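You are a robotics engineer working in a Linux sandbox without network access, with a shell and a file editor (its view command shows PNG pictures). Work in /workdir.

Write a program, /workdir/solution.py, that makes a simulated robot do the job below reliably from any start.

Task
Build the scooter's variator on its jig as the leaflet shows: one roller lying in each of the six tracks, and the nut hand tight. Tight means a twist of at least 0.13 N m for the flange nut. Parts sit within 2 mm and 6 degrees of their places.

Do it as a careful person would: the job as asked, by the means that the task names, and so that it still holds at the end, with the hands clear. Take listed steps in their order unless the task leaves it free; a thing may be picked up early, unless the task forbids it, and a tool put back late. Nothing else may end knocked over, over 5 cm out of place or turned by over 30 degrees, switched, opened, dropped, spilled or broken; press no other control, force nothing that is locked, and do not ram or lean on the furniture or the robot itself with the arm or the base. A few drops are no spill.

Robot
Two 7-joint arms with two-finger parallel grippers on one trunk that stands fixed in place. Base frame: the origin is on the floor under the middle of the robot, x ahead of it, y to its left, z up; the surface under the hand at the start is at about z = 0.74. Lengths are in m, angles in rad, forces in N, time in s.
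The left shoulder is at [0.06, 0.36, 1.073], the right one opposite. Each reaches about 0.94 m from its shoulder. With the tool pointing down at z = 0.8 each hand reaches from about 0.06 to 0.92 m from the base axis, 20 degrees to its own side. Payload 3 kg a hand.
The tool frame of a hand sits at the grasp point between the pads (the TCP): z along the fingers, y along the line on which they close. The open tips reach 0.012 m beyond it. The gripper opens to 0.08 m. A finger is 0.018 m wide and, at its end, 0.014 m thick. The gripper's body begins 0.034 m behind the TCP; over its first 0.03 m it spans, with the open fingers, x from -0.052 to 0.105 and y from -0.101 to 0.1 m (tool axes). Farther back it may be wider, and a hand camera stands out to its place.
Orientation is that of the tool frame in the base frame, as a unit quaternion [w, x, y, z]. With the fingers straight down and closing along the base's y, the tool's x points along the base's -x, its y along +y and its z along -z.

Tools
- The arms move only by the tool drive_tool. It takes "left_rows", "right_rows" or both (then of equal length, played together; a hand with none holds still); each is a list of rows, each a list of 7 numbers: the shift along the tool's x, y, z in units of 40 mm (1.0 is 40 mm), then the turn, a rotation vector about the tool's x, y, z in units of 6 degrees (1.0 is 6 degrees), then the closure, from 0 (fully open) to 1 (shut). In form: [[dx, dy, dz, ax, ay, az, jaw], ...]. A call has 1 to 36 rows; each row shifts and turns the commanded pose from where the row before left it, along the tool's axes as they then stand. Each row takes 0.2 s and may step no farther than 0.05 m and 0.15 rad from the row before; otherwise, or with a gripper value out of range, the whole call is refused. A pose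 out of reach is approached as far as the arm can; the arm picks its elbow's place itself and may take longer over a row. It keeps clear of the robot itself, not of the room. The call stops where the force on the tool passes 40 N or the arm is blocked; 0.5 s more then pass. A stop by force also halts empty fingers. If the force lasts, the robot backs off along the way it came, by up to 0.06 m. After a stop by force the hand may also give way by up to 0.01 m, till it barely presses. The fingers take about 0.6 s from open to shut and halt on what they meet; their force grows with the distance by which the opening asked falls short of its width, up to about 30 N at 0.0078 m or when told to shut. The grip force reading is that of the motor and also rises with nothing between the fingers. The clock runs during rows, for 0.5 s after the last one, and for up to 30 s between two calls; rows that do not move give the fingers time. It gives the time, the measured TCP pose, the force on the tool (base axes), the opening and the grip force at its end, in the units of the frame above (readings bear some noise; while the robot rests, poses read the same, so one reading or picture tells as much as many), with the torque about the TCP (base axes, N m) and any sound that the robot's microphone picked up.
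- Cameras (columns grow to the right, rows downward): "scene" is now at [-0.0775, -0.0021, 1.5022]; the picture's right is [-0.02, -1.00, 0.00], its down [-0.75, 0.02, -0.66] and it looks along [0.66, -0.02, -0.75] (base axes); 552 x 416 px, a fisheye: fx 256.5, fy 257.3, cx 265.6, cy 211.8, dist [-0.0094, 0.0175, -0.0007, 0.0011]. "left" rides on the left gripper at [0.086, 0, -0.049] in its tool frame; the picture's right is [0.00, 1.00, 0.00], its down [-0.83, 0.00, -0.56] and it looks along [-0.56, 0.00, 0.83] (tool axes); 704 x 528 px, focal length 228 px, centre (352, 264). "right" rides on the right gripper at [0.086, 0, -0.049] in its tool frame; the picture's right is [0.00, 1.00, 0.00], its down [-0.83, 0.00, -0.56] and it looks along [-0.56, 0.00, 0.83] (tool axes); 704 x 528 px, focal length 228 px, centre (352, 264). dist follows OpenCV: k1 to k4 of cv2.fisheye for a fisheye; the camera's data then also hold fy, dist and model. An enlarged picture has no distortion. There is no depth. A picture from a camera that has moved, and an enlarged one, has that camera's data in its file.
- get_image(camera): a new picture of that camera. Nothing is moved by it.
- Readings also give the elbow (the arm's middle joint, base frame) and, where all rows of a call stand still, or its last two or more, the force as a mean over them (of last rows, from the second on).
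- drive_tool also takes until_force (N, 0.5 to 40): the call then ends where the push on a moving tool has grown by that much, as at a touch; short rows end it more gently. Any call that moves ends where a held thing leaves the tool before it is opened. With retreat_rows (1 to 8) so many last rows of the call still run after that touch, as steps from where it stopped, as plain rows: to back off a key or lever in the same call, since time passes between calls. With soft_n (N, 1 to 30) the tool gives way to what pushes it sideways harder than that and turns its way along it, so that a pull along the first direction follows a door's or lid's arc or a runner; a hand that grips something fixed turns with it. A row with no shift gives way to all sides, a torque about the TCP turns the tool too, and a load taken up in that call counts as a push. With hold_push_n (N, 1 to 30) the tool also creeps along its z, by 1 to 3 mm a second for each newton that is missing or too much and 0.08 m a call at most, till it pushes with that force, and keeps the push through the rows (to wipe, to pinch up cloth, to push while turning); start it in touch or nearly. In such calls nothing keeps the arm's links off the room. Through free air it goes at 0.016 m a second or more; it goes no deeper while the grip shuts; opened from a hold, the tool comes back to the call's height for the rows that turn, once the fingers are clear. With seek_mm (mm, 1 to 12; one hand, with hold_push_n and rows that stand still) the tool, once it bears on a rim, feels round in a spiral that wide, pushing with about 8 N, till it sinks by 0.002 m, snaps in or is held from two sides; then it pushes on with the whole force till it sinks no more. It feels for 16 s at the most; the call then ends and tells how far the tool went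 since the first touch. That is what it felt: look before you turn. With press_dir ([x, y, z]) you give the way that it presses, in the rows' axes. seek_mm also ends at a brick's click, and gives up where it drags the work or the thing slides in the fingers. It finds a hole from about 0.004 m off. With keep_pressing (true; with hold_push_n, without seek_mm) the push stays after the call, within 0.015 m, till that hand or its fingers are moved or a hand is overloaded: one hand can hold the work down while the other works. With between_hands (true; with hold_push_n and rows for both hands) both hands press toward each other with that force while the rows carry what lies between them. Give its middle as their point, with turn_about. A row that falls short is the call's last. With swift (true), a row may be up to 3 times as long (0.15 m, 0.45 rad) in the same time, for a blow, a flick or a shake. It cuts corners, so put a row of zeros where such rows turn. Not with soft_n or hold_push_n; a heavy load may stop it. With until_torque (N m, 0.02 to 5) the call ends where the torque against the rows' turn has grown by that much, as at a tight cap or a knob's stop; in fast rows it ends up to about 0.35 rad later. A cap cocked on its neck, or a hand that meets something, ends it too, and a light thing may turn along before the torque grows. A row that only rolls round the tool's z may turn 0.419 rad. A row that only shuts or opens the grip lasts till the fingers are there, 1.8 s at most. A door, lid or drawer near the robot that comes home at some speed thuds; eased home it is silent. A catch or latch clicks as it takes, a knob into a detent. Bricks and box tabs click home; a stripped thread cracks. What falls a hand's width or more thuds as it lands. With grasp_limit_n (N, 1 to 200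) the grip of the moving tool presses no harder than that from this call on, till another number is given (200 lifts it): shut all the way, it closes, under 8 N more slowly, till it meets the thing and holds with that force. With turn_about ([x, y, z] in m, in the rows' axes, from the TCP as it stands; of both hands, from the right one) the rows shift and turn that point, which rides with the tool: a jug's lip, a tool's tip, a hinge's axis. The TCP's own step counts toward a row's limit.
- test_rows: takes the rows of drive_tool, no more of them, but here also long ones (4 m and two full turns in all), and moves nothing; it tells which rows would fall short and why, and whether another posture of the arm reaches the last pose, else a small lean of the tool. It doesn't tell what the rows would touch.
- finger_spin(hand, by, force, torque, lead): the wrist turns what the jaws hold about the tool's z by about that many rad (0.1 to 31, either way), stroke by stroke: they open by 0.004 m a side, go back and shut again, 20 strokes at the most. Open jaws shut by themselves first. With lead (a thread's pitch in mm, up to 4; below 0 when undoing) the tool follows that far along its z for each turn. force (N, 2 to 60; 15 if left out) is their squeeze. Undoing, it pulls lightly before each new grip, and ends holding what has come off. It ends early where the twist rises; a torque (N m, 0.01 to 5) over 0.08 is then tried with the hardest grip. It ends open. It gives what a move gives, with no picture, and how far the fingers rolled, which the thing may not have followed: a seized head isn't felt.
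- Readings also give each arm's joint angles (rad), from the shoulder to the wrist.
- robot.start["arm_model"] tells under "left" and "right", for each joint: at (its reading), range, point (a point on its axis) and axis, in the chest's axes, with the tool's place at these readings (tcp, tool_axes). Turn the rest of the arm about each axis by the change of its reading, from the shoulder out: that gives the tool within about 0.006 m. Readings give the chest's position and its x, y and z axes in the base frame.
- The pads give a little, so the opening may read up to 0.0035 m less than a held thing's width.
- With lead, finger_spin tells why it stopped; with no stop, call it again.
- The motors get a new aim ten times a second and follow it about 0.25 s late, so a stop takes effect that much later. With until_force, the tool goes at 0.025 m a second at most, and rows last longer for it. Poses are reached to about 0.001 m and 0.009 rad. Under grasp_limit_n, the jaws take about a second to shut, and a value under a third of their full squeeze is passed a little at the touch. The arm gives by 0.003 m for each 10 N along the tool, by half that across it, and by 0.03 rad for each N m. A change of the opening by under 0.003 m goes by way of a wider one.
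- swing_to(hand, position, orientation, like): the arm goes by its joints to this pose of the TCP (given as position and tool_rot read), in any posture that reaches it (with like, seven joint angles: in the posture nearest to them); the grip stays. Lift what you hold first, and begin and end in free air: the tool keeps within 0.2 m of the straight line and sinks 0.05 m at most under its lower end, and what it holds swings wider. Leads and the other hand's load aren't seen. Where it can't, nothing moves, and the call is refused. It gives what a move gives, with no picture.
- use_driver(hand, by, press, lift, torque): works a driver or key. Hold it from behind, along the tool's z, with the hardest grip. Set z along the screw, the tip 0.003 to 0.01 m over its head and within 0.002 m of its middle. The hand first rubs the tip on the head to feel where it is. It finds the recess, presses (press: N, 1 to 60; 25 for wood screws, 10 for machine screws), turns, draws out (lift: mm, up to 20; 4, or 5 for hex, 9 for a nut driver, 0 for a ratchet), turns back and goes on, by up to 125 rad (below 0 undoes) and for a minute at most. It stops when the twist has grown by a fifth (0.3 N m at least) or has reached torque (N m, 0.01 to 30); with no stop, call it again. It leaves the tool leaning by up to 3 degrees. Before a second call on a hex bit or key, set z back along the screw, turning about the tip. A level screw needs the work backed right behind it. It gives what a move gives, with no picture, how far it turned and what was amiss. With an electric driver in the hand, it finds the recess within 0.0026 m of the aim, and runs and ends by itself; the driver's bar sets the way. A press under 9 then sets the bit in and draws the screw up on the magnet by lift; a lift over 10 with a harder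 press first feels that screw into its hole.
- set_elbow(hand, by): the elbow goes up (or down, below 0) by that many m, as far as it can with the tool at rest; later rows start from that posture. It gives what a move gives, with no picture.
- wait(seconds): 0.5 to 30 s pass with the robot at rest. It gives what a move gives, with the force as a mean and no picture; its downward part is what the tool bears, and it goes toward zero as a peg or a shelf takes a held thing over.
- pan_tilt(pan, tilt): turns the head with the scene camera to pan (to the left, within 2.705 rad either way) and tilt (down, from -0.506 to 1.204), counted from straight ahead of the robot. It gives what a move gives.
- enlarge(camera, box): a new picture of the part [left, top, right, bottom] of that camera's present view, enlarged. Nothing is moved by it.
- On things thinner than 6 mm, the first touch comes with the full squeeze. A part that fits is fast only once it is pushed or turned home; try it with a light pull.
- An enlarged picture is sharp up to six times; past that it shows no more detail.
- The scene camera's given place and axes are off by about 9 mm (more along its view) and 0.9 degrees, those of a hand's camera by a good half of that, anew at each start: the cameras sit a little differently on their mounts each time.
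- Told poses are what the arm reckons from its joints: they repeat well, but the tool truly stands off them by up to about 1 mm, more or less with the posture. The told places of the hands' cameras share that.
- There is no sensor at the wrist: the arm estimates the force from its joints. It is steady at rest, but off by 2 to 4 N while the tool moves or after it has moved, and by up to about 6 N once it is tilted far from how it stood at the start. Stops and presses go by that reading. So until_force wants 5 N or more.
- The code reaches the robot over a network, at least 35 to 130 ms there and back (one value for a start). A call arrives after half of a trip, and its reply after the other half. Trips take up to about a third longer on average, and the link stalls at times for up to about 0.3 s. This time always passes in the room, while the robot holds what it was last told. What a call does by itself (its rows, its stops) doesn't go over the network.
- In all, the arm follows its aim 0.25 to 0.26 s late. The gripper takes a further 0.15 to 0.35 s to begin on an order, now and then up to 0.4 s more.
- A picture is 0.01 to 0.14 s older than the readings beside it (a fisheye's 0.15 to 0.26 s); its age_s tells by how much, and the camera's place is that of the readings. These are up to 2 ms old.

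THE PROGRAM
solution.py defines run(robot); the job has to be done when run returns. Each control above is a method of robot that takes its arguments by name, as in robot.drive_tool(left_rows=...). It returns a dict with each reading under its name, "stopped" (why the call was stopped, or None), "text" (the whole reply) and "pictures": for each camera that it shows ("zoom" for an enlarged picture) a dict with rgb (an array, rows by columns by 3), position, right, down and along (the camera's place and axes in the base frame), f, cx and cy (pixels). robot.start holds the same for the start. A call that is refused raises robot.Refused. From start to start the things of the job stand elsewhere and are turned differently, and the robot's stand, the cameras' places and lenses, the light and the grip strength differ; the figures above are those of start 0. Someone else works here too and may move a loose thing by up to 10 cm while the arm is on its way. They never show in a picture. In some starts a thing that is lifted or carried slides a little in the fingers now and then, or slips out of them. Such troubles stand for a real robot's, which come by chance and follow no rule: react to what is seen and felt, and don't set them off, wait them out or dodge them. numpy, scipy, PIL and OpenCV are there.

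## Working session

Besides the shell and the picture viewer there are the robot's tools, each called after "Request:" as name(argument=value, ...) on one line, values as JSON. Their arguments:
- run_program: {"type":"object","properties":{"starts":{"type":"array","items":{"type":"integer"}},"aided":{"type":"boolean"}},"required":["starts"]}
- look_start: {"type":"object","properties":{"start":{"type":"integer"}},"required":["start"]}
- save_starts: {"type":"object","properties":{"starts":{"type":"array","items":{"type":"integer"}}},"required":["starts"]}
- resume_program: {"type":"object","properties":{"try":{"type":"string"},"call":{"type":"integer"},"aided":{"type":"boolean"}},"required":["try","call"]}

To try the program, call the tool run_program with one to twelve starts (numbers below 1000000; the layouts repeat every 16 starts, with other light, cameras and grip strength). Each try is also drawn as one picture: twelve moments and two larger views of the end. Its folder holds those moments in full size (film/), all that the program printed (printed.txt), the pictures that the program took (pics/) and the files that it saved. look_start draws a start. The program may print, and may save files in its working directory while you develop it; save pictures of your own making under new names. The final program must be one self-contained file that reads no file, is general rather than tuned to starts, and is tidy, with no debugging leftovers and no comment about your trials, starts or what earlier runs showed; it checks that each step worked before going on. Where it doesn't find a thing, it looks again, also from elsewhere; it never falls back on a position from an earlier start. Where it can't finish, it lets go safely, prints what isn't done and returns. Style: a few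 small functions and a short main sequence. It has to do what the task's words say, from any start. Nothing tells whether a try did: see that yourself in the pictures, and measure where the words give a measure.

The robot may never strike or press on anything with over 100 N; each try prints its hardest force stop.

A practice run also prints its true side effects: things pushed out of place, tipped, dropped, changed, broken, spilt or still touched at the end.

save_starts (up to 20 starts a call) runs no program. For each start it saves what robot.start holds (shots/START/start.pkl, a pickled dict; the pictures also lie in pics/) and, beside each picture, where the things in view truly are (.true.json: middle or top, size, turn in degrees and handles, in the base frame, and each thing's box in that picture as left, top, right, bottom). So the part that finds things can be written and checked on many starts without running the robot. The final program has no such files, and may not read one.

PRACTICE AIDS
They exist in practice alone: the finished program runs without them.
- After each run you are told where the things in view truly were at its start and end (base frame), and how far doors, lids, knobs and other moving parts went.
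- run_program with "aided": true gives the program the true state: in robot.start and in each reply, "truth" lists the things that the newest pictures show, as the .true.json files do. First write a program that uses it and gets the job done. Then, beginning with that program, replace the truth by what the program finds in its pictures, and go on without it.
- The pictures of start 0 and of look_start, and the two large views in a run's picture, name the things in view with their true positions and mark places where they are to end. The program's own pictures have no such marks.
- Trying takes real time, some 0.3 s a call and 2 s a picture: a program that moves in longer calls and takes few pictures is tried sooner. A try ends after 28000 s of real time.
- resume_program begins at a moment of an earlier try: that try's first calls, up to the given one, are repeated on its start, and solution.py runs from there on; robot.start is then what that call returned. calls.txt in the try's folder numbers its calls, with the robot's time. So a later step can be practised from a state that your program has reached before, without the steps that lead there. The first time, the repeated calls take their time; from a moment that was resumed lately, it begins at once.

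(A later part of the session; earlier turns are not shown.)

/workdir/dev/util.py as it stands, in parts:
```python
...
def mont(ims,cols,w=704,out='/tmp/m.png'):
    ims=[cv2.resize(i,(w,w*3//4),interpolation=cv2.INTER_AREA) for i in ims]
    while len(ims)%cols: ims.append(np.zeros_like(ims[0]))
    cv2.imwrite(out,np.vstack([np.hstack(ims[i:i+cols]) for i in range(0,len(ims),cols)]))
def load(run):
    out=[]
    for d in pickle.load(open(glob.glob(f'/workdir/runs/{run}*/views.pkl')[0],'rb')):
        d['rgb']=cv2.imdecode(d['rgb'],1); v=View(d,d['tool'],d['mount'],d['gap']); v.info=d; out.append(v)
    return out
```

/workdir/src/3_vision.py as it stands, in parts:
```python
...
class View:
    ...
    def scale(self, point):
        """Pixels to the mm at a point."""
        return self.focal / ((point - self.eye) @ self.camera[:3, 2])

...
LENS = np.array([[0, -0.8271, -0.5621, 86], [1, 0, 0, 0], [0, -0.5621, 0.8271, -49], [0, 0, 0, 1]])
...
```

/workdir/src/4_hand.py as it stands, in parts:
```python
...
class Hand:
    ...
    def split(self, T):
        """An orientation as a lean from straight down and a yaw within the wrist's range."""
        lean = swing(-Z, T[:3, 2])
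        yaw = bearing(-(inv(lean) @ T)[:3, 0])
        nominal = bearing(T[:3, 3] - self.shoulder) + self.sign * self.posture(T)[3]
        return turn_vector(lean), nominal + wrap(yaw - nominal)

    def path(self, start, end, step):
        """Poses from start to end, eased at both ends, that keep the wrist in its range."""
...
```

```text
truly, at the end (base frame, m): dark shim middle [0.658, 0.252, 0.763], turned -90.0 degrees; steel sleeve middle [0.656, -0.039, 0.754], turned -22.0 degrees; sliding sheave middle [0.758, 0.222, 0.771], turned -90.0 degrees; ramp plate middle [0.753, 0.087, 0.77], turned -90.0 degrees; bright washer middle [0.658, 0.122, 0.763], turned -90.0 degrees; roller weight middle [0.628, -0.295, 0.746], turned -90.0 degrees; roller weight middle [0.86, -0.311, 0.748], turned 160.0 degrees; roller weight middle [0.758, -0.513, 0.76], turned -51.0 degrees; roller weight middle [0.821, -0.233, 0.748], turned 73.0 degrees; roller weight middle [0.669, -0.423, 0.76], turned -180.0 degrees; roller weight middle [0.601, -0.268, 0.748], turned -130.0 degrees; guide bush middle [0.898, -0.285, 0.747], turned 82.0 degrees; guide bush middle [0.716, -0.17, 0.747], turned -95.0 degrees; guide bush middle [0.626, -0.404, 0.747], turned 68.0 degrees; flange nut middle [0.635, -0.148, 0.747], turned -137.0 degrees; sheave board middle [0.718, 0.152, 0.753], turned -90.0 degrees
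] err [0.39 0.11 0.23] [ 0.08  0.   -0.08] gap 80.0 F [1.3, 0.9, 0.3] M [-0.1, 0.2, 0.02] post [546.   0.  52.  -3.] q [ -7.  20.   3. 108.  -1.  52.  -2.] 
station t 38.2 [ 684.2 -587.2  959. ] err [-0.17  0.25  0.02] [ 0.08  0.   -0.16] gap 80.0 F [2.4, -0.5, 0.4] M [-0.01, 0.27, -0.06] post [584.   0.  55. -20.] q [-19.  27.  -1.  98.   1.  55. -20.] 
cal 15 0.92 [ 816.41 -105.23  744.66] t 49.9 [789.  -99.8 916.9] err [-0.04  0.03  0.34] [0.08 0.11 0.19] gap 80.0 F [-0.2, 0.5, -0.9] M [-0.18, -0.22, 0.05] post [ 697.    7.   40. -164.] q [  29.   60.    7.   56.  -15.   41. -161.] 
cal 16 0.87 [ 812.43 -105.78  744.74] t 53.3 [737.2 -33.7 897. ] err [ 0.12 -0.1   0.41] [-0.13 -0.13  0.01] gap 80.0 F [-0.9, -0.9, -1.5] M [-0.05, -0.31, 0.1] post [ 695.    0.   67. -112.] q [  30.   56.   -1.   57.    1.   67. -112.] 
cal 17 0.89 [ 808.5  -110.36  743.28] t 56.4 [697.1 -23.6 956.4] err [-0.03  0.47  0.31] [0.16 0.01 0.06] gap 80.0 F [-0.7, -1.5, -1.0] M [0.01, -0.14, -0.27] post [700.  11.  84. -46.] q [ 41.  53. -14.  54.  -1.  84. -50.] 
cal 18 0.90 [ 817.94 -114.22  744.34] t 62.4 [721.6 -60.1 898.8] err [-0.02 -0.03 -0.31] [-0.01  0.07  0.07] gap 80.0 F [0.3, -0.7, -0.5] M [-0.12, 0.05, 0.0] post [697.  11.  68.  84.] q [ 42.  59. -23.  54.  32.  72.  77.] 
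cal 19 0.85 [ 811.46 -114.73  743.48] t 65.7 [ 752.6 -111.8  880.3] err [-0.55 -0.45 -0.04] [ 0.01  0.05 -0.07] gap 80.0 F [0.4, -0.7, -0.1] M [-0.07, -0.23, -0.19] post [696.  15.  47.  43.] q [ 50.  64. -26.  56.  15.  47.  31.] 
cal 20 0.88 [ 810.11 -113.73  743.25] t 68.0 [727.3 -56.5 896.2] err [-0.3   0.37 -0.15] [-0.08  0.02 -0.3 ] gap 80.0 F [-0.5, -0.6, 0.4] M [0.08, -0.17, -0.23] post [699.   0.  68.  -1.] q [ 40.  59. -16.  54.  14.  69.  -6.] 
mount left [ 4.21 -3.    4.23] [-0.54  0.22 -0.41] jig [ 814.54 -109.98  740.04] 0.04488046375854342 [0.13 0.13 0.07 0.09 0.1  0.13]
station t 70.2 [678.5 -20.4 959.2] err [0.2  0.06 0.  ] [-0.08 -0.08 -0.16] gap 80.0 F [1.0, -2.9, 0.0] M [0.27, 0.01, -0.19] post [644.   0.  62.  31.] q [ 50.  40. -24.  79.  17.  64.  22.] 
station t 72.4 [677.3 169.5 959.1] err [-0.54 -0.01 -0.07] [-0.16 -0.08 -0.16] gap 80.0 F [0.7, -1.0, -0.3] M [0.01, -0.03, -0.18] post [565.   0.  53.  17.] q [ 44.  27. -30. 103.  16.  54.   7.] 
station t 74.6 [677.3 360.  959.3] err [-0.43  0.34  0.07] [-0.08 -0.08  0.16] gap 80.0 F [-0.3, -0.1, 1.1] M [-0.04, -0.17, -0.02] post [537.   0.  51.   0.] q [ 31.  22. -33. 110.  15.  52. -10.] 
real 102.81347274780273 12:33:46

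start 27: the program ran to its end; ended at 79 s after 54 calls; force stops 0; side effects: none; picture: runs/016_start27/film.png
truly, at the start (base frame, m): dark shim middle [0.505, 0.248, 0.763], turned -84.0 degrees; steel sleeve middle [0.61, 0.346, 0.754], turned -61.0 degrees; sliding sheave middle [0.608, 0.228, 0.771], turned -84.0 degrees; ramp plate middle [0.618, 0.094, 0.77], turned -84.0 degrees; bright washer middle [0.519, 0.119, 0.763], turned -84.0 degrees; roller weight middle [0.475, -0.321, 0.748], turned -94.0 degrees; roller weight middle [0.516, -0.417, 0.76], turned 129.0 degrees; roller weight middle [0.582, -0.421, 0.76], turned -34.0 degrees; roller weight middle [0.565, -0.552, 0.746], turned 142.0 degrees; roller weight middle [0.499, -0.088, 0.748], turned -26.0 degrees; roller weight middle [0.532, -0.22, 0.748], turned -47.0 degrees; guide bush middle [0.64, -0.512, 0.759], turned 41.0 degrees; guide bush middle [0.684, -0.252, 0.759], turned -151.0 degrees; guide bush middle [0.6, -0.258, 0.759], turned -151.0 degrees; flange nut middle [0.558, -0.079, 0.747], turned 17.0 degrees; sheave board middle [0.575, 0.155, 0.753], turned -84.0 degrees
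truly, at the end (base frame, m): dark shim middle [0.505, 0.248, 0.763], turned -84.0 degrees; steel sleeve middle [0.61, 0.346, 0.754], turned -61.0 degrees; sliding sheave middle [0.608, 0.228, 0.771], turned -84.0 degrees; ramp plate middle [0.618, 0.094, 0.77], turned -84.0 degrees; bright washer middle [0.519, 0.119, 0.763], turned -84.0 degrees; roller weight middle [0.475, -0.321, 0.748], turned -94.0 degrees; roller weight middle [0.516, -0.417, 0.76], turned 129.0 degrees; roller weight middle [0.582, -0.421, 0.76], turned -34.0 degrees; roller weight middle [0.565, -0.552, 0.746], turned 142.0 degrees; roller weight middle [0.499, -0.088, 0.748], turned -26.0 degrees; roller weight middle [0.532, -0.22, 0.748], turned -47.0 degrees; guide bush middle [0.64, -0.512, 0.759], turned 41.0 degrees; guide bush middle [0.684, -0.252, 0.759], turned -151.0 degrees; guide bush middle [0.6, -0.258, 0.759], turned -151.0 degrees; flange nut middle [0.558, -0.079, 0.747], turned 17.0 degrees; sheave board middle [0.575, 0.155, 0.753], turned -84.0 degrees
rr [-0.48  0.04 -0.29] [0.16 0.16 0.  ] gap 79.9 F [1.2, -0.4, -0.4] M [0.35, 0.24, -0.13] post [399.   0.  42.  -5.] q [ -5.  -2.   1. 140.   0.  42.  -5.] 
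station t 41.9 [ 534.2 -586.4  952.7] err [-0.38 -0.38  0.13] [-0.16 -0.08  0.16] gap 79.9 F [1.1, 0.1, 0.4] M [0.03, 0.24, -0.11] post [445.   0.  44. -26.] q [-16.   6. -10. 131.   1.  44. -26.] 
cal 18 0.91 [ 662.68 -109.    734.83] t 53.0 [ 647.8 -100.   916.3] err [-0.02 -0.01 -0.08] [-0.18 -0.02 -0.02] gap 79.9 F [0.8, -2.9, -1.5] M [-0.07, -0.21, -0.01] post [ 581.   12.   21. -160.] q [  39.   36.   -1.   99.  -10.   21. -161.] 
cal 19 0.76 [ 662.54 -112.12  736.12] t 56.5 [690.  -96.  896.5] err [0.22 0.11 0.06] [0.15 0.04 0.01] gap 79.9 F [0.9, -0.6, -0.8] M [-0.04, -0.04, 0.1] post [ 691.    0.   66. -112.] q [  39.   55.   -6.   59.    5.   66. -114.] 
cal 20 0.88 [ 666.09 -112.2   735.61] t 59.7 [651.1 -82.3 956.1] err [0.11 0.43 0.1 ] [-0.09 -0.15  0.01] gap 79.9 F [0.2, -2.4, -0.9] M [0.2, -0.07, 0.11] post [693.  11.  82. -45.] q [ 52.  52. -21.  58.   5.  81. -52.] 
cal 21 0.91 [ 666.3  -106.27  735.44] t 65.8 [ 664.  -114.8  898.4] err [ 0.14  0.03 -0.59] [ 0.1  -0.15 -0.06] gap 79.9 F [-0.8, -2.2, -0.7] M [0.19, -0.16, -0.01] post [682.  11.  64.  83.] q [ 55.  57. -32.  63.  39.  70.  73.] 
cal 22 0.86 [ 670.28 -108.88  737.36] t 69.2 [ 603.7 -101.8  880.6] err [ 0.28 -0.18  0.17] [ 0.17  0.17 -0.09] gap 79.9 F [1.1, -1.1, -1.0] M [0.16, -0.02, -0.01] post [575.  23.  29.  52.] q [ 74.  43. -35. 101.  21.  28.  24.] 
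cal 23 0.84 [ 668.79 -110.75  736.13] t 71.6 [646.3 -93.3 896.8] err [-0.11  0.55  0.27] [ 0.05 -0.1  -0.12] gap 79.9 F [-0.6, -1.0, -0.4] M [-0.03, -0.21, 0.28] post [654.   0.  58.  -0.] q [ 54.  48. -22.  76.  19.  60.  -9.] 
mount left [-1.4   0.52 -4.92] [ 0.4   0.11 -0.11] jig [ 665.17 -109.25  739.58] -0.00826232350045208 [0.12 0.08 0.09 0.09 0.08 0.04]
station t 74.1 [535.1 -13.5 952.1] err [-0.28 -0.04 -0.03] [-0.08  0.    0.16] gap 79.9 F [1.0, -2.1, -0.8] M [0.07, 0.1, 0.1] post [523.   0.  49.  38.] q [ 72.  21. -36. 114.  16.  50.  28.] 
station t 76.4 [535.  176.5 951.9] err [-0.37 -0.04 -0.17] [-0.08  0.    0.08] gap 79.9 F [1.4, -3.4, -1.0] M [0.08, 0.04, 0.06] post [430.   0.  43.  21.] q [ 64.   4. -43. 134.   4.  43.  18.] 
station t 78.8 [535.5 366.7 951.9] err [-0.04  0.1  -0.17] [-0.08  0.    0.08] gap 79.9 F [0.5, -2.5, -1.5] M [0.14, 0.04, -0.02] post [397.   0.  42.  -1.] q [ 57.  -4. -58. 140.  -5.  42.   3.] 
real 113.94863176345825 12:33:56

start 28: the program ran to its end; ended at 78 s after 50 calls; force stops 0; side effects: none; picture: runs/016_start28/film.png
truly, at the start (base frame, m): dark shim middle [0.68, 0.215, 0.763], turned -90.0 degrees; steel sleeve middle [0.782, 0.269, 0.754], turned -88.0 degrees; sliding sheave middle [0.78, 0.185, 0.772], turned -90.0 degrees; ramp plate middle [0.776, 0.05, 0.771], turned -90.0 degrees; bright washer middle [0.68, 0.085, 0.763], turned -90.0 degrees; roller weight middle [0.731, -0.482, 0.76], turned 103.0 degrees; roller weight middle [0.668, -0.206, 0.748], turned 142.0 degrees; roller weight middle [0.723, -0.4, 0.76], turned -105.0 degrees; roller weight middle [0.632, -0.377, 0.76], turned 99.0 degrees; roller weight middle [0.714, -0.292, 0.76], turned -40.0 degrees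; roller weight middle [0.636, -0.545, 0.76], turned 136.0 degrees; guide bush middle [0.702, -0.167, 0.747], turned 65.0 degrees; guide bush middle [0.788, -0.421, 0.759], turned -25.0 degrees; guide bush middle [0.75, -0.446, 0.759], turned 78.0 degrees; flange nut middle [0.611, 0.166, 0.747], turned -61.0 degrees; sheave board middle [0.74, 0.115, 0.753], turned -90.0 degrees
truly, at the end (base frame, m): dark shim middle [0.68, 0.215, 0.763], turned -90.0 degrees; steel sleeve middle [0.782, 0.269, 0.754], turned -88.0 degrees; sliding sheave middle [0.78, 0.185, 0.772], turned -90.0 degrees; ramp plate middle [0.776, 0.05, 0.771], turned -90.0 degrees; bright washer middle [0.68, 0.085, 0.763], turned -90.0 degrees; roller weight middle [0.731, -0.482, 0.76], turned 103.0 degrees; roller weight middle [0.668, -0.206, 0.748], turned 142.0 degrees; roller weight middle [0.723, -0.4, 0.76], turned -105.0 degrees; roller weight middle [0.632, -0.377, 0.76], turned 99.0 degrees; roller weight middle [0.714, -0.292, 0.76], turned -40.0 degrees; roller weight middle [0.636, -0.545, 0.76], turned 136.0 degrees; guide bush middle [0.702, -0.167, 0.747], turned 65.0 degrees; guide bush middle [0.788, -0.421, 0.759], turned -25.0 degrees; guide bush middle [0.75, -0.446, 0.759], turned 78.0 degrees; flange nut middle [0.611, 0.166, 0.747], turned -61.0 degrees; sheave board middle [0.74, 0.115, 0.753], turned -90.0 degrees
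.4] err [ 0.25 -0.11 -0.16] [-0.08  0.    0.08] gap 80.0 F [-0.1, 1.5, 0.7] M [-0.13, 0.06, -0.04] post [544.   0.  51.  -8.] q [-10.  20.   1. 109.  -1.  51.  -8.] 
station t 39.5 [ 678.5 -638.3  957.3] err [-0.12  0.37 -0.23] [-0.16  0.    0.08] gap 80.0 F [-1.9, 0.9, 0.5] M [-0.09, -0.11, -0.11] post [597.   0.  56. -24.] q [-22.  29.  -3.  95.   2.  56. -25.] 
cal 15 0.95 [ 816.3  -155.29  743.65] t 51.7 [ 765.1 -137.4  916.2] err [-0.81 -0.   -0.15] [-0.04  0.13  0.19] gap 80.0 F [0.2, 1.5, 3.2] M [-0.05, 0.18, -0.01] post [ 697.    7.   40. -164.] q [  30.   61.   10.   55.  -19.   41. -160.] 
cal 16 0.87 [ 813.64 -155.56  742.85] t 55.2 [717.1 -68.6 896.3] err [-0.4  -0.03 -0.08] [-0.08 -0.02 -0.05] gap 80.0 F [2.8, -1.5, 1.8] M [0.06, 0.25, 0.0] post [ 697.    0.   67. -112.] q [  30.   57.    6.   55.   -5.   67. -110.] 
cal 17 0.88 [ 811.34 -160.05  744.72] t 58.5 [678.3 -57.2 956. ] err [-0.    0.03  0.03] [ 0.03 -0.06 -0.09] gap 80.0 F [0.5, -0.6, 1.7] M [-0.02, 0.14, -0.17] post [701.  11.  84. -46.] q [ 42.  53. -10.  53.  -3.  84. -49.] 
cal 18 0.90 [ 817.41 -162.1   744.2 ] t 64.5 [692.6 -88.7 899.2] err [-0.09 -0.14 -0.03] [ 0.1  -0.17 -0.18] gap 80.0 F [2.0, -0.1, 1.4] M [-0.07, 0.24, -0.04] post [689.  11.  66.  84.] q [ 45.  56. -21.  59.  29.  69.  77.] 
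cal 19 0.86 [ 812.64 -162.36  742.83] t 67.9 [ 730.  -147.2  879.9] err [-0.04 -0.22 -0.32] [ 0.08 -0.04  0.19] gap 80.0 F [-0.1, 1.9, 2.3] M [-0.19, 0.2, -0.05] post [698.  15.  48.  43.] q [ 51.  64. -22.  55.   9.  47.  33.] 
cal 20 0.87 [ 811.94 -161.95  744.36] t 70.4 [706.9 -91.6 896.6] err [-0.2  -0.06  0.13] [ 0.05 -0.1  -0.08] gap 80.0 F [2.2, 1.0, 4.9] M [-0.23, 0.1, 0.01] post [701.   0.  69.  -0.] q [ 40.  59. -10.  52.  10.  69.  -3.] 
mount left [3.18 1.67 3.57] [ 0.61  0.15 -0.14] jig [ 815.06 -158.92  740.34] 0.06709337831905159 [0.09 0.07 0.19 0.14 0.12 0.17]
station t 72.9 [680.5 -68.3 959.9] err [-0.02 -0.23 -0.02] [-0.24 -0.08 -0.08] gap 80.0 F [1.8, 1.1, 1.7] M [-0.15, 0.3, -0.09] post [671.   0.  67.  34.] q [ 47.  46. -19.  69.  15.  67.  28.] 
station t 75.2 [680.6 122.  960.3] err [ 0.2  -0.02  0.26] [ 0.    0.16 -0.16] gap 80.0 F [1.8, 0.2, 1.7] M [-0.15, 0.22, -0.04] post [585.   0.  56.  21.] q [ 42.  29. -24.  98.  14.  56.  12.] 
station t 77.7 [679.1 312.7 959.7] err [-0.69  0.47 -0.16] [-0.    0.16  0.16] gap 80.0 F [0.1, -0.4, 1.1] M [-0.05, 0.06, -0.02] post [542.   0.  51.   5.] q [ 30.  22. -28. 109.  12.  52.  -4.] 
real 105.04495024681091 12:35:16

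start 30: the program ran to its end; ended at 75 s after 50 calls; force stops 0; side effects: none; picture: runs/016_start30/film.png
truly, at the start (base frame, m): dark shim middle [0.58, 0.215, 0.763], turned -90.0 degrees; steel sleeve middle [0.519, -0.011, 0.754], turned -166.0 degrees; sliding sheave middle [0.68, 0.185, 0.772], turned -90.0 degrees; ramp plate middle [0.676, 0.05, 0.771], turned -90.0 degrees; bright washer middle [0.58, 0.085, 0.763], turned -90.0 degrees; roller weight middle [0.527, -0.522, 0.746], turned -112.0 degrees; roller weight middle [0.758, -0.284, 0.748], turned -106.0 degrees; roller weight middle [0.728, -0.49, 0.76], turned -143.0 degrees; roller weight middle [0.501, -0.396, 0.748], turned -147.0 degrees; roller weight middle [0.503, -0.254, 0.748], turned -122.0 degrees; roller weight middle [0.574, -0.394, 0.76], turned -36.0 degrees; guide bush middle [0.668, -0.316, 0.759], turned 166.0 degrees; guide bush middle [0.512, -0.314, 0.747], turned 60.0 degrees; guide bush middle [0.718, -0.605, 0.747], turned -11.0 degrees; flange nut middle [0.768, -0.026, 0.747], turned -132.0 degrees; sheave board middle [0.64, 0.115, 0.753], turned -90.0 degrees
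truly, at the end (base frame, m): dark shim middle [0.58, 0.215, 0.763], turned -90.0 degrees; steel sleeve middle [0.519, -0.011, 0.754], turned -166.0 degrees; sliding sheave middle [0.68, 0.185, 0.772], turned -90.0 degrees; ramp plate middle [0.676, 0.05, 0.771], turned -90.0 degrees; bright washer middle [0.58, 0.085, 0.763], turned -90.0 degrees; roller weight middle [0.527, -0.522, 0.746], turned -112.0 degrees; roller weight middle [0.758, -0.284, 0.748], turned -106.0 degrees; roller weight middle [0.728, -0.49, 0.76], turned -143.0 degrees; roller weight middle [0.501, -0.396, 0.748], turned -147.0 degrees; roller weight middle [0.503, -0.254, 0.748], turned -122.0 degrees; roller weight middle [0.574, -0.394, 0.76], turned -36.0 degrees; guide bush middle [0.668, -0.316, 0.759], turned 166.0 degrees; guide bush middle [0.512, -0.314, 0.747], turned 60.0 degrees; guide bush middle [0.718, -0.605, 0.747], turned -11.0 degrees; flange nut middle [0.768, -0.026, 0.747], turned -132.0 degrees; sheave board middle [0.64, 0.115, 0.753], turned -90.0 degrees
0.47 -0.12] [ 0.    0.08 -0.16] gap 80.0 F [-0.7, 0.1, -0.8] M [-0.03, -0.11, -0.12] post [444.   0.  45.  -9.] q [ -3.   4.  -6. 131.   1.  45.  -9.] 
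station t 38.9 [ 576.6 -629.6  959.4] err [-0.01 -0.4   0.23] [ 0.08 -0.16  0.  ] gap 80.0 F [-0.1, -0.6, -0.9] M [-0.02, -0.12, -0.02] post [503.   0.  48. -28.] q [-14.  14. -14. 119.   5.  48. -31.] 
cal 15 0.89 [ 711.63 -158.85  740.22] t 50.2 [ 689.9 -142.5  915.7] err [ 0.3   0.19 -0.5 ] [-0.05  0.01  0.24] gap 80.0 F [-0.7, 1.4, -0.4] M [-0.07, -0.12, 0.07] post [ 640.    9.   29. -162.] q [  38.   46.    1.   81.  -11.   29. -161.] 
cal 16 0.84 [ 711.64 -162.81  741.94] t 53.5 [ 692.2 -109.   896.2] err [ 0.03 -0.45 -0.15] [ 0.   -0.   -0.13] gap 80.0 F [1.1, 1.3, 0.5] M [0.0, 0.16, -0.08] post [ 700.    0.   68. -112.] q [  39.   58.   -4.   54.    3.   68. -113.] 
cal 17 0.87 [ 714.11 -164.19  741.15] t 56.6 [653.7 -94.9 955.6] err [ 0.11 -0.13 -0.25] [0.09 0.07 0.05] gap 80.0 F [0.0, 2.9, -0.4] M [-0.39, 0.06, -0.03] post [704.  11.  86. -46.] q [ 50.  56. -19.  51.   4.  85. -52.] 
cal 18 0.90 [ 716.42 -158.05  741.01] t 62.6 [ 666.3 -127.4  898.8] err [ 0.16 -0.43 -0.31] [ 0.04  0.06 -0.2 ] gap 80.0 F [0.6, 4.2, 0.0] M [-0.51, 0.27, 0.07] post [692.  11.  67.  84.] q [ 52.  59. -28.  57.  36.  72.  75.] 
cal 19 0.88 [ 717.6  -160.89  742.51] t 65.9 [ 645.4 -144.1  880.8] err [ 0.33 -0.16  0.31] [0.13 0.08 0.07] gap 80.0 F [-0.5, 2.0, -0.2] M [-0.19, -0.15, 0.08] post [632.  19.  35.  48.] q [ 67.  51. -31.  84.  19.  35.  27.] 
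cal 20 0.91 [ 717.16 -162.56  741.64] t 68.3 [ 672.3 -124.3  896.4] err [-0.13  0.11 -0.01] [ 0.05 -0.1  -0.06] gap 80.0 F [0.8, 0.9, -0.1] M [0.13, 0.12, -0.16] post [693.   0.  66.   0.] q [ 49.  57. -19.  58.  17.  67.  -6.] 
mount left [-0.22 -3.43 -1.05] [-0.03  0.07 -0.51] jig [ 714.6  -160.45  740.66] -0.20244708676343565 [0.06 0.13 0.11 0.17 0.16 0.1 ]
station t 70.7 [584.6 -65.5 956.4] err [ 0.18 -0.02 -0.63] [-0.16  0.16 -0.  ] gap 80.0 F [0.7, 1.1, -0.1] M [-0.15, 0.18, 0.16] post [595.   0.  56.  39.] q [ 64.  32. -30.  95.  19.  58.  28.] 
station t 72.8 [584.7 124.2 957. ] err [-0.22 -0.23 -0.21] [ 0.08  0.   -0.08] gap 80.0 F [-0.3, 1.7, -0.1] M [-0.11, 0.06, 0.09] post [496.   0.  47.  24.] q [ 61.  16. -38. 120.  13.  48.  15.] 
station t 75.1 [585.3 314.2 957.2] err [-0.27 -0.23 -0.07] [ 0.08  0.   -0.08] gap 80.0 F [0.7, 2.2, 0.9] M [-0.19, 0.15, -0.14] post [449.   0.  45.   5.] q [ 49.   7. -44. 130.   7.  45.  -0.] 
real 101.10520601272583 12:35:08

start 31: the program ran to its end; ended at 77 s after 49 calls; force stops 0; side effects: none; picture: runs/016_start31/film.png
truly, at the start (base frame, m): dark shim middle [0.63, 0.365, 0.763], turned -90.0 degrees; steel sleeve middle [0.557, 0.416, 0.754], turned 13.0 degrees; sliding sheave middle [0.73, 0.335, 0.772], turned -90.0 degrees; ramp plate middle [0.726, 0.2, 0.771], turned -90.0 degrees; bright washer middle [0.63, 0.235, 0.763], turned -90.0 degrees; roller weight middle [0.554, -0.278, 0.748], turned 117.0 degrees; roller weight middle [0.709, -0.15, 0.76], turned -168.0 degrees; roller weight middle [0.817, -0.174, 0.748], turned 162.0 degrees; roller weight middle [0.655, 0.051, 0.748], turned 167.0 degrees; roller weight middle [0.737, -0.395, 0.76], turned 67.0 degrees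; roller weight middle [0.661, -0.323, 0.76], turned 167.0 degrees; guide bush middle [0.595, -0.333, 0.759], turned 144.0 degrees; guide bush middle [0.551, -0.328, 0.747], turned -20.0 degrees; guide bush middle [0.644, -0.223, 0.759], turned 7.0 degrees; flange nut middle [0.618, 0.105, 0.747], turned -76.0 degrees; sheave board middle [0.69, 0.265, 0.753], turned -90.0 degrees
truly, at the end (base frame, m): dark shim middle [0.63, 0.365, 0.763], turned -90.0 degrees; steel sleeve middle [0.557, 0.416, 0.754], turned 13.0 degrees; sliding sheave middle [0.73, 0.335, 0.772], turned -90.0 degrees; ramp plate middle [0.726, 0.2, 0.771], turned -90.0 degrees; bright washer middle [0.63, 0.235, 0.763], turned -90.0 degrees; roller weight middle [0.554, -0.278, 0.748], turned 117.0 degrees; roller weight middle [0.709, -0.15, 0.76], turned -168.0 degrees; roller weight middle [0.817, -0.174, 0.748], turned 162.0 degrees; roller weight middle [0.655, 0.051, 0.748], turned 167.0 degrees; roller weight middle [0.737, -0.395, 0.76], turned 67.0 degrees; roller weight middle [0.661, -0.323, 0.76], turned 167.0 degrees; guide bush middle [0.595, -0.333, 0.759], turned 144.0 degrees; guide bush middle [0.551, -0.328, 0.747], turned -20.0 degrees; guide bush middle [0.644, -0.223, 0.759], turned 7.0 degrees; flange nut middle [0.618, 0.105, 0.747], turned -76.0 degrees; sheave board middle [0.69, 0.265, 0.753], turned -90.0 degrees
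26.] 
station t 37.4 [ 626.2 -292.8  967.4] err [ 0.18 -0.25  0.22] [0.08 0.   0.  ] gap 80.0 F [0.8, 3.5, 0.3] M [-0.17, 0.24, -0.16] post [493.   0.  48.   7.] q [  8.  11.  -1. 121.   0.  48.   6.] 
station t 39.9 [ 625.3 -482.9  967.2] err [-0.13 -0.32  0.08] [0.08 0.   0.  ] gap 80.0 F [-0.1, 2.4, 0.0] M [-0.12, -0.01, -0.1] post [501.   0.  49. -12.] q [ -4.  12.  -8. 119.   3.  49. -14.] 
cal 15 0.93 [758.72 -11.98 737.03] t 50.5 [738.3  -1.  914.8] err [-1.03  0.05 -1.13] [ 0.02  0.15 -0.24] gap 80.0 F [0.4, 1.1, 1.1] M [-0.12, 0.14, 0.05] post [ 604.   11.   24. -161.] q [  23.   39.    5.   93.  -17.   24. -157.] 
cal 16 0.82 [762.64 -17.19 739.2 ] t 54.2 [761.8  19.3 895.9] err [-0.57 -0.   -0.36] [ 0.02  0.18 -0.15] gap 80.0 F [-0.3, 0.3, 0.9] M [-0.02, 0.02, 0.01] post [ 694.    0.   67. -112.] q [  26.   56.    1.   58.   -0.   67. -112.] 
cal 17 0.88 [770.13 -16.51 738.43] t 57.5 [721.4  25.  955.8] err [-0.52 -0.41 -0.11] [-0.07 -0.12  0.08] gap 80.0 F [1.1, -1.2, -1.5] M [0.12, 0.07, 0.01] post [696.  11.  83. -45.] q [ 38.  52. -16.  56.   1.  82. -50.] 
cal 18 0.89 [765.34  -3.4  738.41] t 63.6 [748.7  -8.2 898.4] err [-0.37  0.05 -0.59] [ 0.1   0.   -0.05] gap 80.0 F [-0.8, -0.5, 0.2] M [0.02, -0.04, -0.01] post [695.  11.  68.  84.] q [ 40.  59. -25.  56.  34.  71.  76.] 
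cal 19 0.40 [761.57  -7.58 745.73] t 67.0 [696.  -10.8 880.5] err [-0.13 -0.29  0.1 ] [ 0.04 -0.12  0.02] gap 80.0 F [0.8, 0.1, 0.2] M [0.01, 0.05, 0.02] post [596.  22.  31.  51.] q [ 57.  44. -29.  96.  14.  29.  29.] 
cal 20 0.92 [772.92 -11.2  739.81] t 69.5 [737.    5.4 896.7] err [-0.27  0.63  0.2 ] [-0.16  0.04 -0.05] gap 80.0 F [0.3, -0.2, 0.3] M [-0.07, 0.01, 0.02] post [677.   0.  62.  -0.] q [ 37.  52. -16.  66.  14.  63.  -6.] 
mount left [-2.11 -3.9  -3.81] [ 0.36 -0.24  0.05] jig [765.33 -10.6  739.75] 0.2047748882654002 [0.2  0.31 0.12 0.25 0.27]
station t 71.6 [637.9  87.6 955.7] err [-0.18 -0.09  0.08] [-0.16  0.    0.08] gap 80.0 F [-0.8, -1.2, 0.3] M [0.09, -0.1, -0.02] post [558.   0.  52.  25.] q [ 48.  25. -26. 105.  13.  53.  17.] 
station t 74.0 [637.9 277.7 955.9] err [ 0.29 -0.02  0.22] [-0.08  0.   -0.  ] gap 80.0 F [-0.5, -0.6, -0.9] M [0.02, -0.01, 0.01] post [504.   0.  48.   8.] q [ 37.  16. -30. 118.  11.  48.   1.] 
station t 76.6 [637.1 467.7 956.9] err [ 0.21 -0.02  0.92] [0. 0. 0.] gap 80.0 F [-0.1, -0.1, -0.2] M [-0.01, -0.03, 0.03] post [507.   0.  48. -11.] q [ 25.  18. -37. 117.  14.  49. -20.] 
real 109.28216814994812 12:34:34
```

```bash
cd /workdir; for d in runs/01[56]_*; do echo $d; grep -E "^(jig|mount)" $d/printed.txt | cut -c1-190; grep -E "^cal" $d/printed.txt | awk '{printf "%s ",$3}'; echo; done
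```

```text
runs/015_start16
jig [716.  -8. 740.] 0.89 [713.57  -8.13 747.15] -0.0862920011897405
mount right [-1.63 -2.15  6.94] [0.08 0.03 0.03] jig [715.36  -9.76 740.17] -0.049911273537674786 [0.13 0.08 0.07 0.08 0.06 0.11]
mount left [ 4.29  2.82 -5.45] [ 0.61 -0.68 -0.16] jig [715.8  -9.2 740.5] 0.4489305542886131 [0.2  0.11 0.22 0.13 0.2  0.08]
0.90 0.76 0.94 0.88 0.87 0.90 0.95 0.78 0.90 0.92 0.88 0.90 
runs/015_start20
jig [796.  32. 740.] 0.88 [809.23  38.84 728.17] 0.2721879678392838
mount right [ 1.98  3.87 -6.74] [-0.82 -0.08  0.26] jig [815.03  39.55 740.59] -0.014751963847170457 [0.03 0.13 0.1  0.11 0.2  0.19]
mount left [-1.14 -1.34 -6.38] [0.44 0.33 0.01] jig [814.99  41.96 740.65] 0.1177216029769648 [0.15 0.12 0.12 0.15 0.18]
0.87 0.92 0.90 0.89 0.87 0.88 0.93 0.85 0.85 0.91 0.40 0.90 
runs/015_start25
jig [872.  -4. 740.] 0.89 [872.58  -7.79 743.52] -0.36957277854132914
mount right [-1.75 -4.5  -1.22] [ 0.28 -0.   -0.6 ] jig [865.22  -9.27 739.82] 0.11005577973879113 [0.08 0.08 0.08 0.12 0.12 0.14]
mount left [-2.03 -1.83  1.83] [ 0.8   0.13 -0.24] jig [864.75  -9.85 739.92] -0.041569477986383545 [0.14 0.1  0.18 0.14 0.07 0.25]
0.92 0.90 0.84 0.88 0.84 0.87 0.92 0.86 0.91 0.90 0.87 0.88 
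runs/015_start29
jig [ 852. -108.  740.] 0.9 [ 863.13 -109.2   733.46] -0.0755017763404498
mount right [ 0.84  3.19 -4.09] [-0.17 -0.16 -0.12] jig [ 864.76 -109.5   740.43] -0.06522910438193552 [0.11 0.13 0.08 0.16 0.22 0.1 ]
mount left [-0.77 -2.91 11.52] [ 0.17 -0.15  0.77] jig [ 864.54 -110.04  740.87] -0.12883009192018097 [0.09 0.05 0.12 0.1  0.12 0.15]
0.92 0.92 0.90 0.87 0.87 0.89 0.95 0.85 0.90 0.89 0.85 0.87 
runs/016_start17
jig [764. -12. 740.] 0.88 [763.01 -13.95 743.76] 0.20354135090245795
mount right [3.09 2.51 4.77] [0.51 0.26 0.11] jig [764.65  -9.45 739.73] 0.23512927511092863 [0.14 0.07 0.1  0.14 0.1  0.14]
mount left [-1.66 -2.36 -4.86] [-0.21 -0.08  0.32] jig [764.71  -9.89 740.1 ] 0.08878204689236885 [0.07 0.11 0.14 0.08 0.15 0.17]
0.91 0.77 0.91 0.90 0.86 0.90 0.94 0.82 0.88 0.92 0.88 0.89 
runs/016_start18
jig [768. -60. 740.] 0.92 [773.27 -56.2  737.92] 0.26249149099735325
mount right [-0.24 -4.67 -6.6 ] [ 0.19 -0.3  -0.06] jig [764.6  -58.78 739.48] 0.1400799880587685 [0.14 0.13 0.11 0.24 0.17 0.11]
mount left [ 3.7   2.66 -2.99] [ 0.81 -0.33 -0.85] jig [765.12 -60.3  740.72] 0.46182411554377134 [0.28 0.21 0.12 0.25 0.37 0.29]
0.94 0.78 0.94 0.87 0.87 0.89 0.93 0.83 0.84 0.91 0.87 0.88 
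runs/016_start19
jig [800. -12. 740.] 0.89 [812.51  -9.56 730.69] 0.09843172365014735
mount right [-0.04  6.58 -6.08] [-0.09  0.15 -0.04] jig [815.05  -9.05 740.47] 0.16063816479857296 [0.1  0.13 0.09 0.18 0.16 0.11]
mount left [ 0.56 -0.95 -6.2 ] [0.1  0.33 0.51] jig [814.94  -9.87 740.1 ] 0.12769885739377632 [0.08 0.13 0.1  0.09 0.15 0.12]
0.90 0.92 0.91 0.90 0.88 0.91 0.94 0.86 0.89 0.90 0.88 0.90 
runs/016_start21
jig [708. -56. 740.] 0.34 [710.95 -23.69 737.4 ] 0.45953708473669824
jig [1000.  300.  740.] 0.14 [1026.82  286.94  739.38] -144.50195322795432
jig [708. -12. 740.] 0.91 [711.47 -10.36 739.34] 0.3689339161366461
mount right [2.14 5.79 1.17] [ 0.18 -0.18  0.27] jig [715.19  -9.87 740.73] 0.04217094379001148 [0.1  0.1  0.09 0.11 0.22 0.08]
mount left [ 0.22  2.61 11.3 ] [0.3  0.1  0.22] jig [714.81 -10.   740.33] -0.06750373930811576 [0.07 0.12 0.07 0.11 0.1  0.07]
0.90 0.81 0.94 0.89 0.88 0.90 0.89 0.78 0.87 0.90 0.84 0.87 
runs/016_start22
jig [ 800. -108.  740.] 0.89 [ 813.83 -108.58  728.94] -0.0886556090689242
mount right [-0.5   6.11 -8.54] [ 0.01 -0.08 -0.31] jig [ 814.45 -109.81  739.69] 0.14486986640025581 [0.1  0.12 0.1  0.16 0.21 0.09]
mount left [-2.53 -2.07 -2.85] [ 0.7  -0.08 -0.2 ] jig [ 814.69 -110.07  740.35] 0.0013220733926803919 [0.09 0.11 0.1  0.12 0.08 0.09]
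0.90 0.87 0.92 0.87 0.87 0.88 0.92 0.87 0.91 0.90 0.86 0.88 
runs/016_start23
jig [664.  36. 740.] 0.92 [668.1   38.26 739.45] 0.3144457974201167
mount right [ 1.75 -0.43 -2.33] [ 0.32 -0.11  0.45] jig [665.34  39.88 740.31] -0.10042306010561962 [0.16 0.1  0.08 0.12 0.12 0.06]
mount left [-4.03  6.46 -0.11] [0.38 0.86 0.21] jig [666.01  39.58 741.3 ] 0.0766308723965503 [0.13 0.12 0.13 0.13 0.1  0.16]
0.94 0.76 0.94 0.89 0.87 0.90 0.93 0.80 0.90 0.93 0.88 0.89 
runs/016_start24
jig [ 716. -156.  740.] 0.23 [ 717.05 -127.75  741.23] 0.18401597748375495
jig [ 952. -236.  740.] 0.28 [ 940.78 -225.55  741.12] 0.3446352604442766
jig [ 716. -108.  740.] 0.8 [ 714.49 -104.89  748.45] 0.19540037747087627
mount right [-2.78 -2.11  7.9 ] [ 0.3  -0.18 -0.03] jig [ 714.8  -109.32  740.66] 0.11968387620302132 [0.13 0.09 0.1  0.1  0.19 0.19]
mount left [  0.46   1.36 -10.07] [-0.04 -0.09  0.61] jig [ 715.03 -109.45  740.7 ] -0.15551113995372892 [0.12 0.11 0.16 0.15 0.14 0.18]
0.88 0.74 0.92 0.79 0.84 0.87 0.93 0.80 0.86 0.90 0.87 0.88 
runs/016_start26
jig [ 812. -116.  740.] 0.91 [ 818.   -113.4   742.28] -0.3685161086653358
mount right [ 2.21 -6.01  0.46] [-0.08  0.28 -0.23] jig [ 814.19 -108.78  739.79] -0.02792740398644447 [0.23 0.11 0.11 0.2  0.21 0.09]
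mount left [ 4.21 -3.    4.23] [-0.54  0.22 -0.41] jig [ 814.54 -109.98  740.04] 0.04488046375854342 [0.13 0.13 0.07 0.09 0.1  0.13]
0.94 0.86 0.91 0.88 0.86 0.90 0.92 0.87 0.89 0.90 0.85 0.88 
runs/016_start27
jig [ 668. -148.  740.] 0.29 [ 670.42 -121.7   732.72] -0.7272740453990797
jig [956. 188. 740.] 0.11 [971.97 175.17 740.03] 159.38741345875613
jig [ 664. -108.  740.] 0.83 [ 667.35 -110.26  736.25] -0.5697834508871089
mount right [ 0.11 -4.72 -5.55] [-0.29  0.06 -0.43] jig [ 664.78 -110.56  739.7 ] -0.22119214500357745 [0.13 0.16 0.06 0.14 0.16 0.17]
mount left [-1.4   0.52 -4.92] [ 0.4   0.11 -0.11] jig [ 665.17 -109.25  739.58] -0.00826232350045208 [0.12 0.08 0.09 0.09 0.08 0.04]
0.93 0.75 0.93 0.85 0.86 0.88 0.91 0.76 0.88 0.91 0.86 0.84 
runs/016_start28
jig [ 808. -164.  740.] 0.89 [ 810.87 -163.85  741.8 ] -0.25173442486177267
mount right [4.53 3.24 3.98] [ 0.14  0.17 -0.41] jig [ 815.26 -158.25  740.05] 0.18707980477440173 [0.2  0.08 0.09 0.13 0.19 0.12]
mount left [3.18 1.67 3.57] [ 0.61  0.15 -0.14] jig [ 815.06 -158.92  740.34] 0.06709337831905159 [0.09 0.07 0.19 0.14 0.12 0.17]
0.93 0.83 0.92 0.88 0.87 0.89 0.95 0.87 0.88 0.90 0.86 0.87 
runs/016_start30
jig [ 708. -152.  740.] 0.92 [ 708.89 -153.25  743.42] 0.3351044595147443
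mount right [-4.66  3.38  6.24] [-0.05 -0.29  0.05] jig [ 715.6  -160.18  740.3 ] 0.17153106747869978 [0.18 0.18 0.13 0.12 0.21 0.09]
mount left [-0.22 -3.43 -1.05] [-0.03  0.07 -0.51] jig [ 714.6  -160.45  740.66] -0.20244708676343565 [0.06 0.13 0.11 0.17 0.16 0.1 ]
0.89 0.84 0.94 0.90 0.86 0.90 0.89 0.84 0.87 0.90 0.88 0.91 
runs/016_start31
jig [764.  -4. 740.] 0.87 [760.78  -7.78 750.97] -0.3495311173415961
mount right [-2.54 -2.47 11.31] [-0.04  0.03 -0.22] jig [765.    -9.91 740.81] -0.13685542722444624 [0.21 0.14 0.17 0.14 0.08 0.13]
mount left [-2.11 -3.9  -3.81] [ 0.36 -0.24  0.05] jig [765.33 -10.6  739.75] 0.2047748882654002 [0.2  0.31 0.12 0.25 0.27]
0.89 0.73 0.90 0.86 0.85 0.90 0.93 0.82 0.88 0.89 0.40 0.92 
```

```bash
cd /workdir; cat >> dev/util.py <<'E'
def runof(s): return glob.glob(f'/workdir/runs/01[56]_start{s%16+16}')[0].split('/')[-1]
def tiles(s):
    V=load(runof(s)); J=V[0].info['jigs']
    out=[v for v in V if abs(v.info['point'][2]-740)<3 and not np.allclose(v.info['mount'],LENS) and any(abs(v.info['point'][0]-J[v.info['side']][0,3]-x)<6 for x in (-145,35,-75))]
    return out,J
E
cat > /tmp/a.py <<'E'
import sys; sys.path.insert(0,'/workdir/dev')
from util import *
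V,J=tiles(int(sys.argv[1])); print(len(V),[round(1/v.scale(v.info['point']),2) for v in V])
mont([v.rgb[...,::-1] for v in V],4,w=480)
E
python3 /tmp/a.py 4
```

```text
14 [np.float64(0.47), np.float64(0.33), np.float64(0.47), np.float64(0.33), np.float64(0.86), np.float64(0.47), np.float64(0.33), np.float64(0.47), np.float64(0.33), np.float64(0.47), np.float64(0.33), np.float64(0.87), np.float64(0.47), np.float64(0.33)]
```

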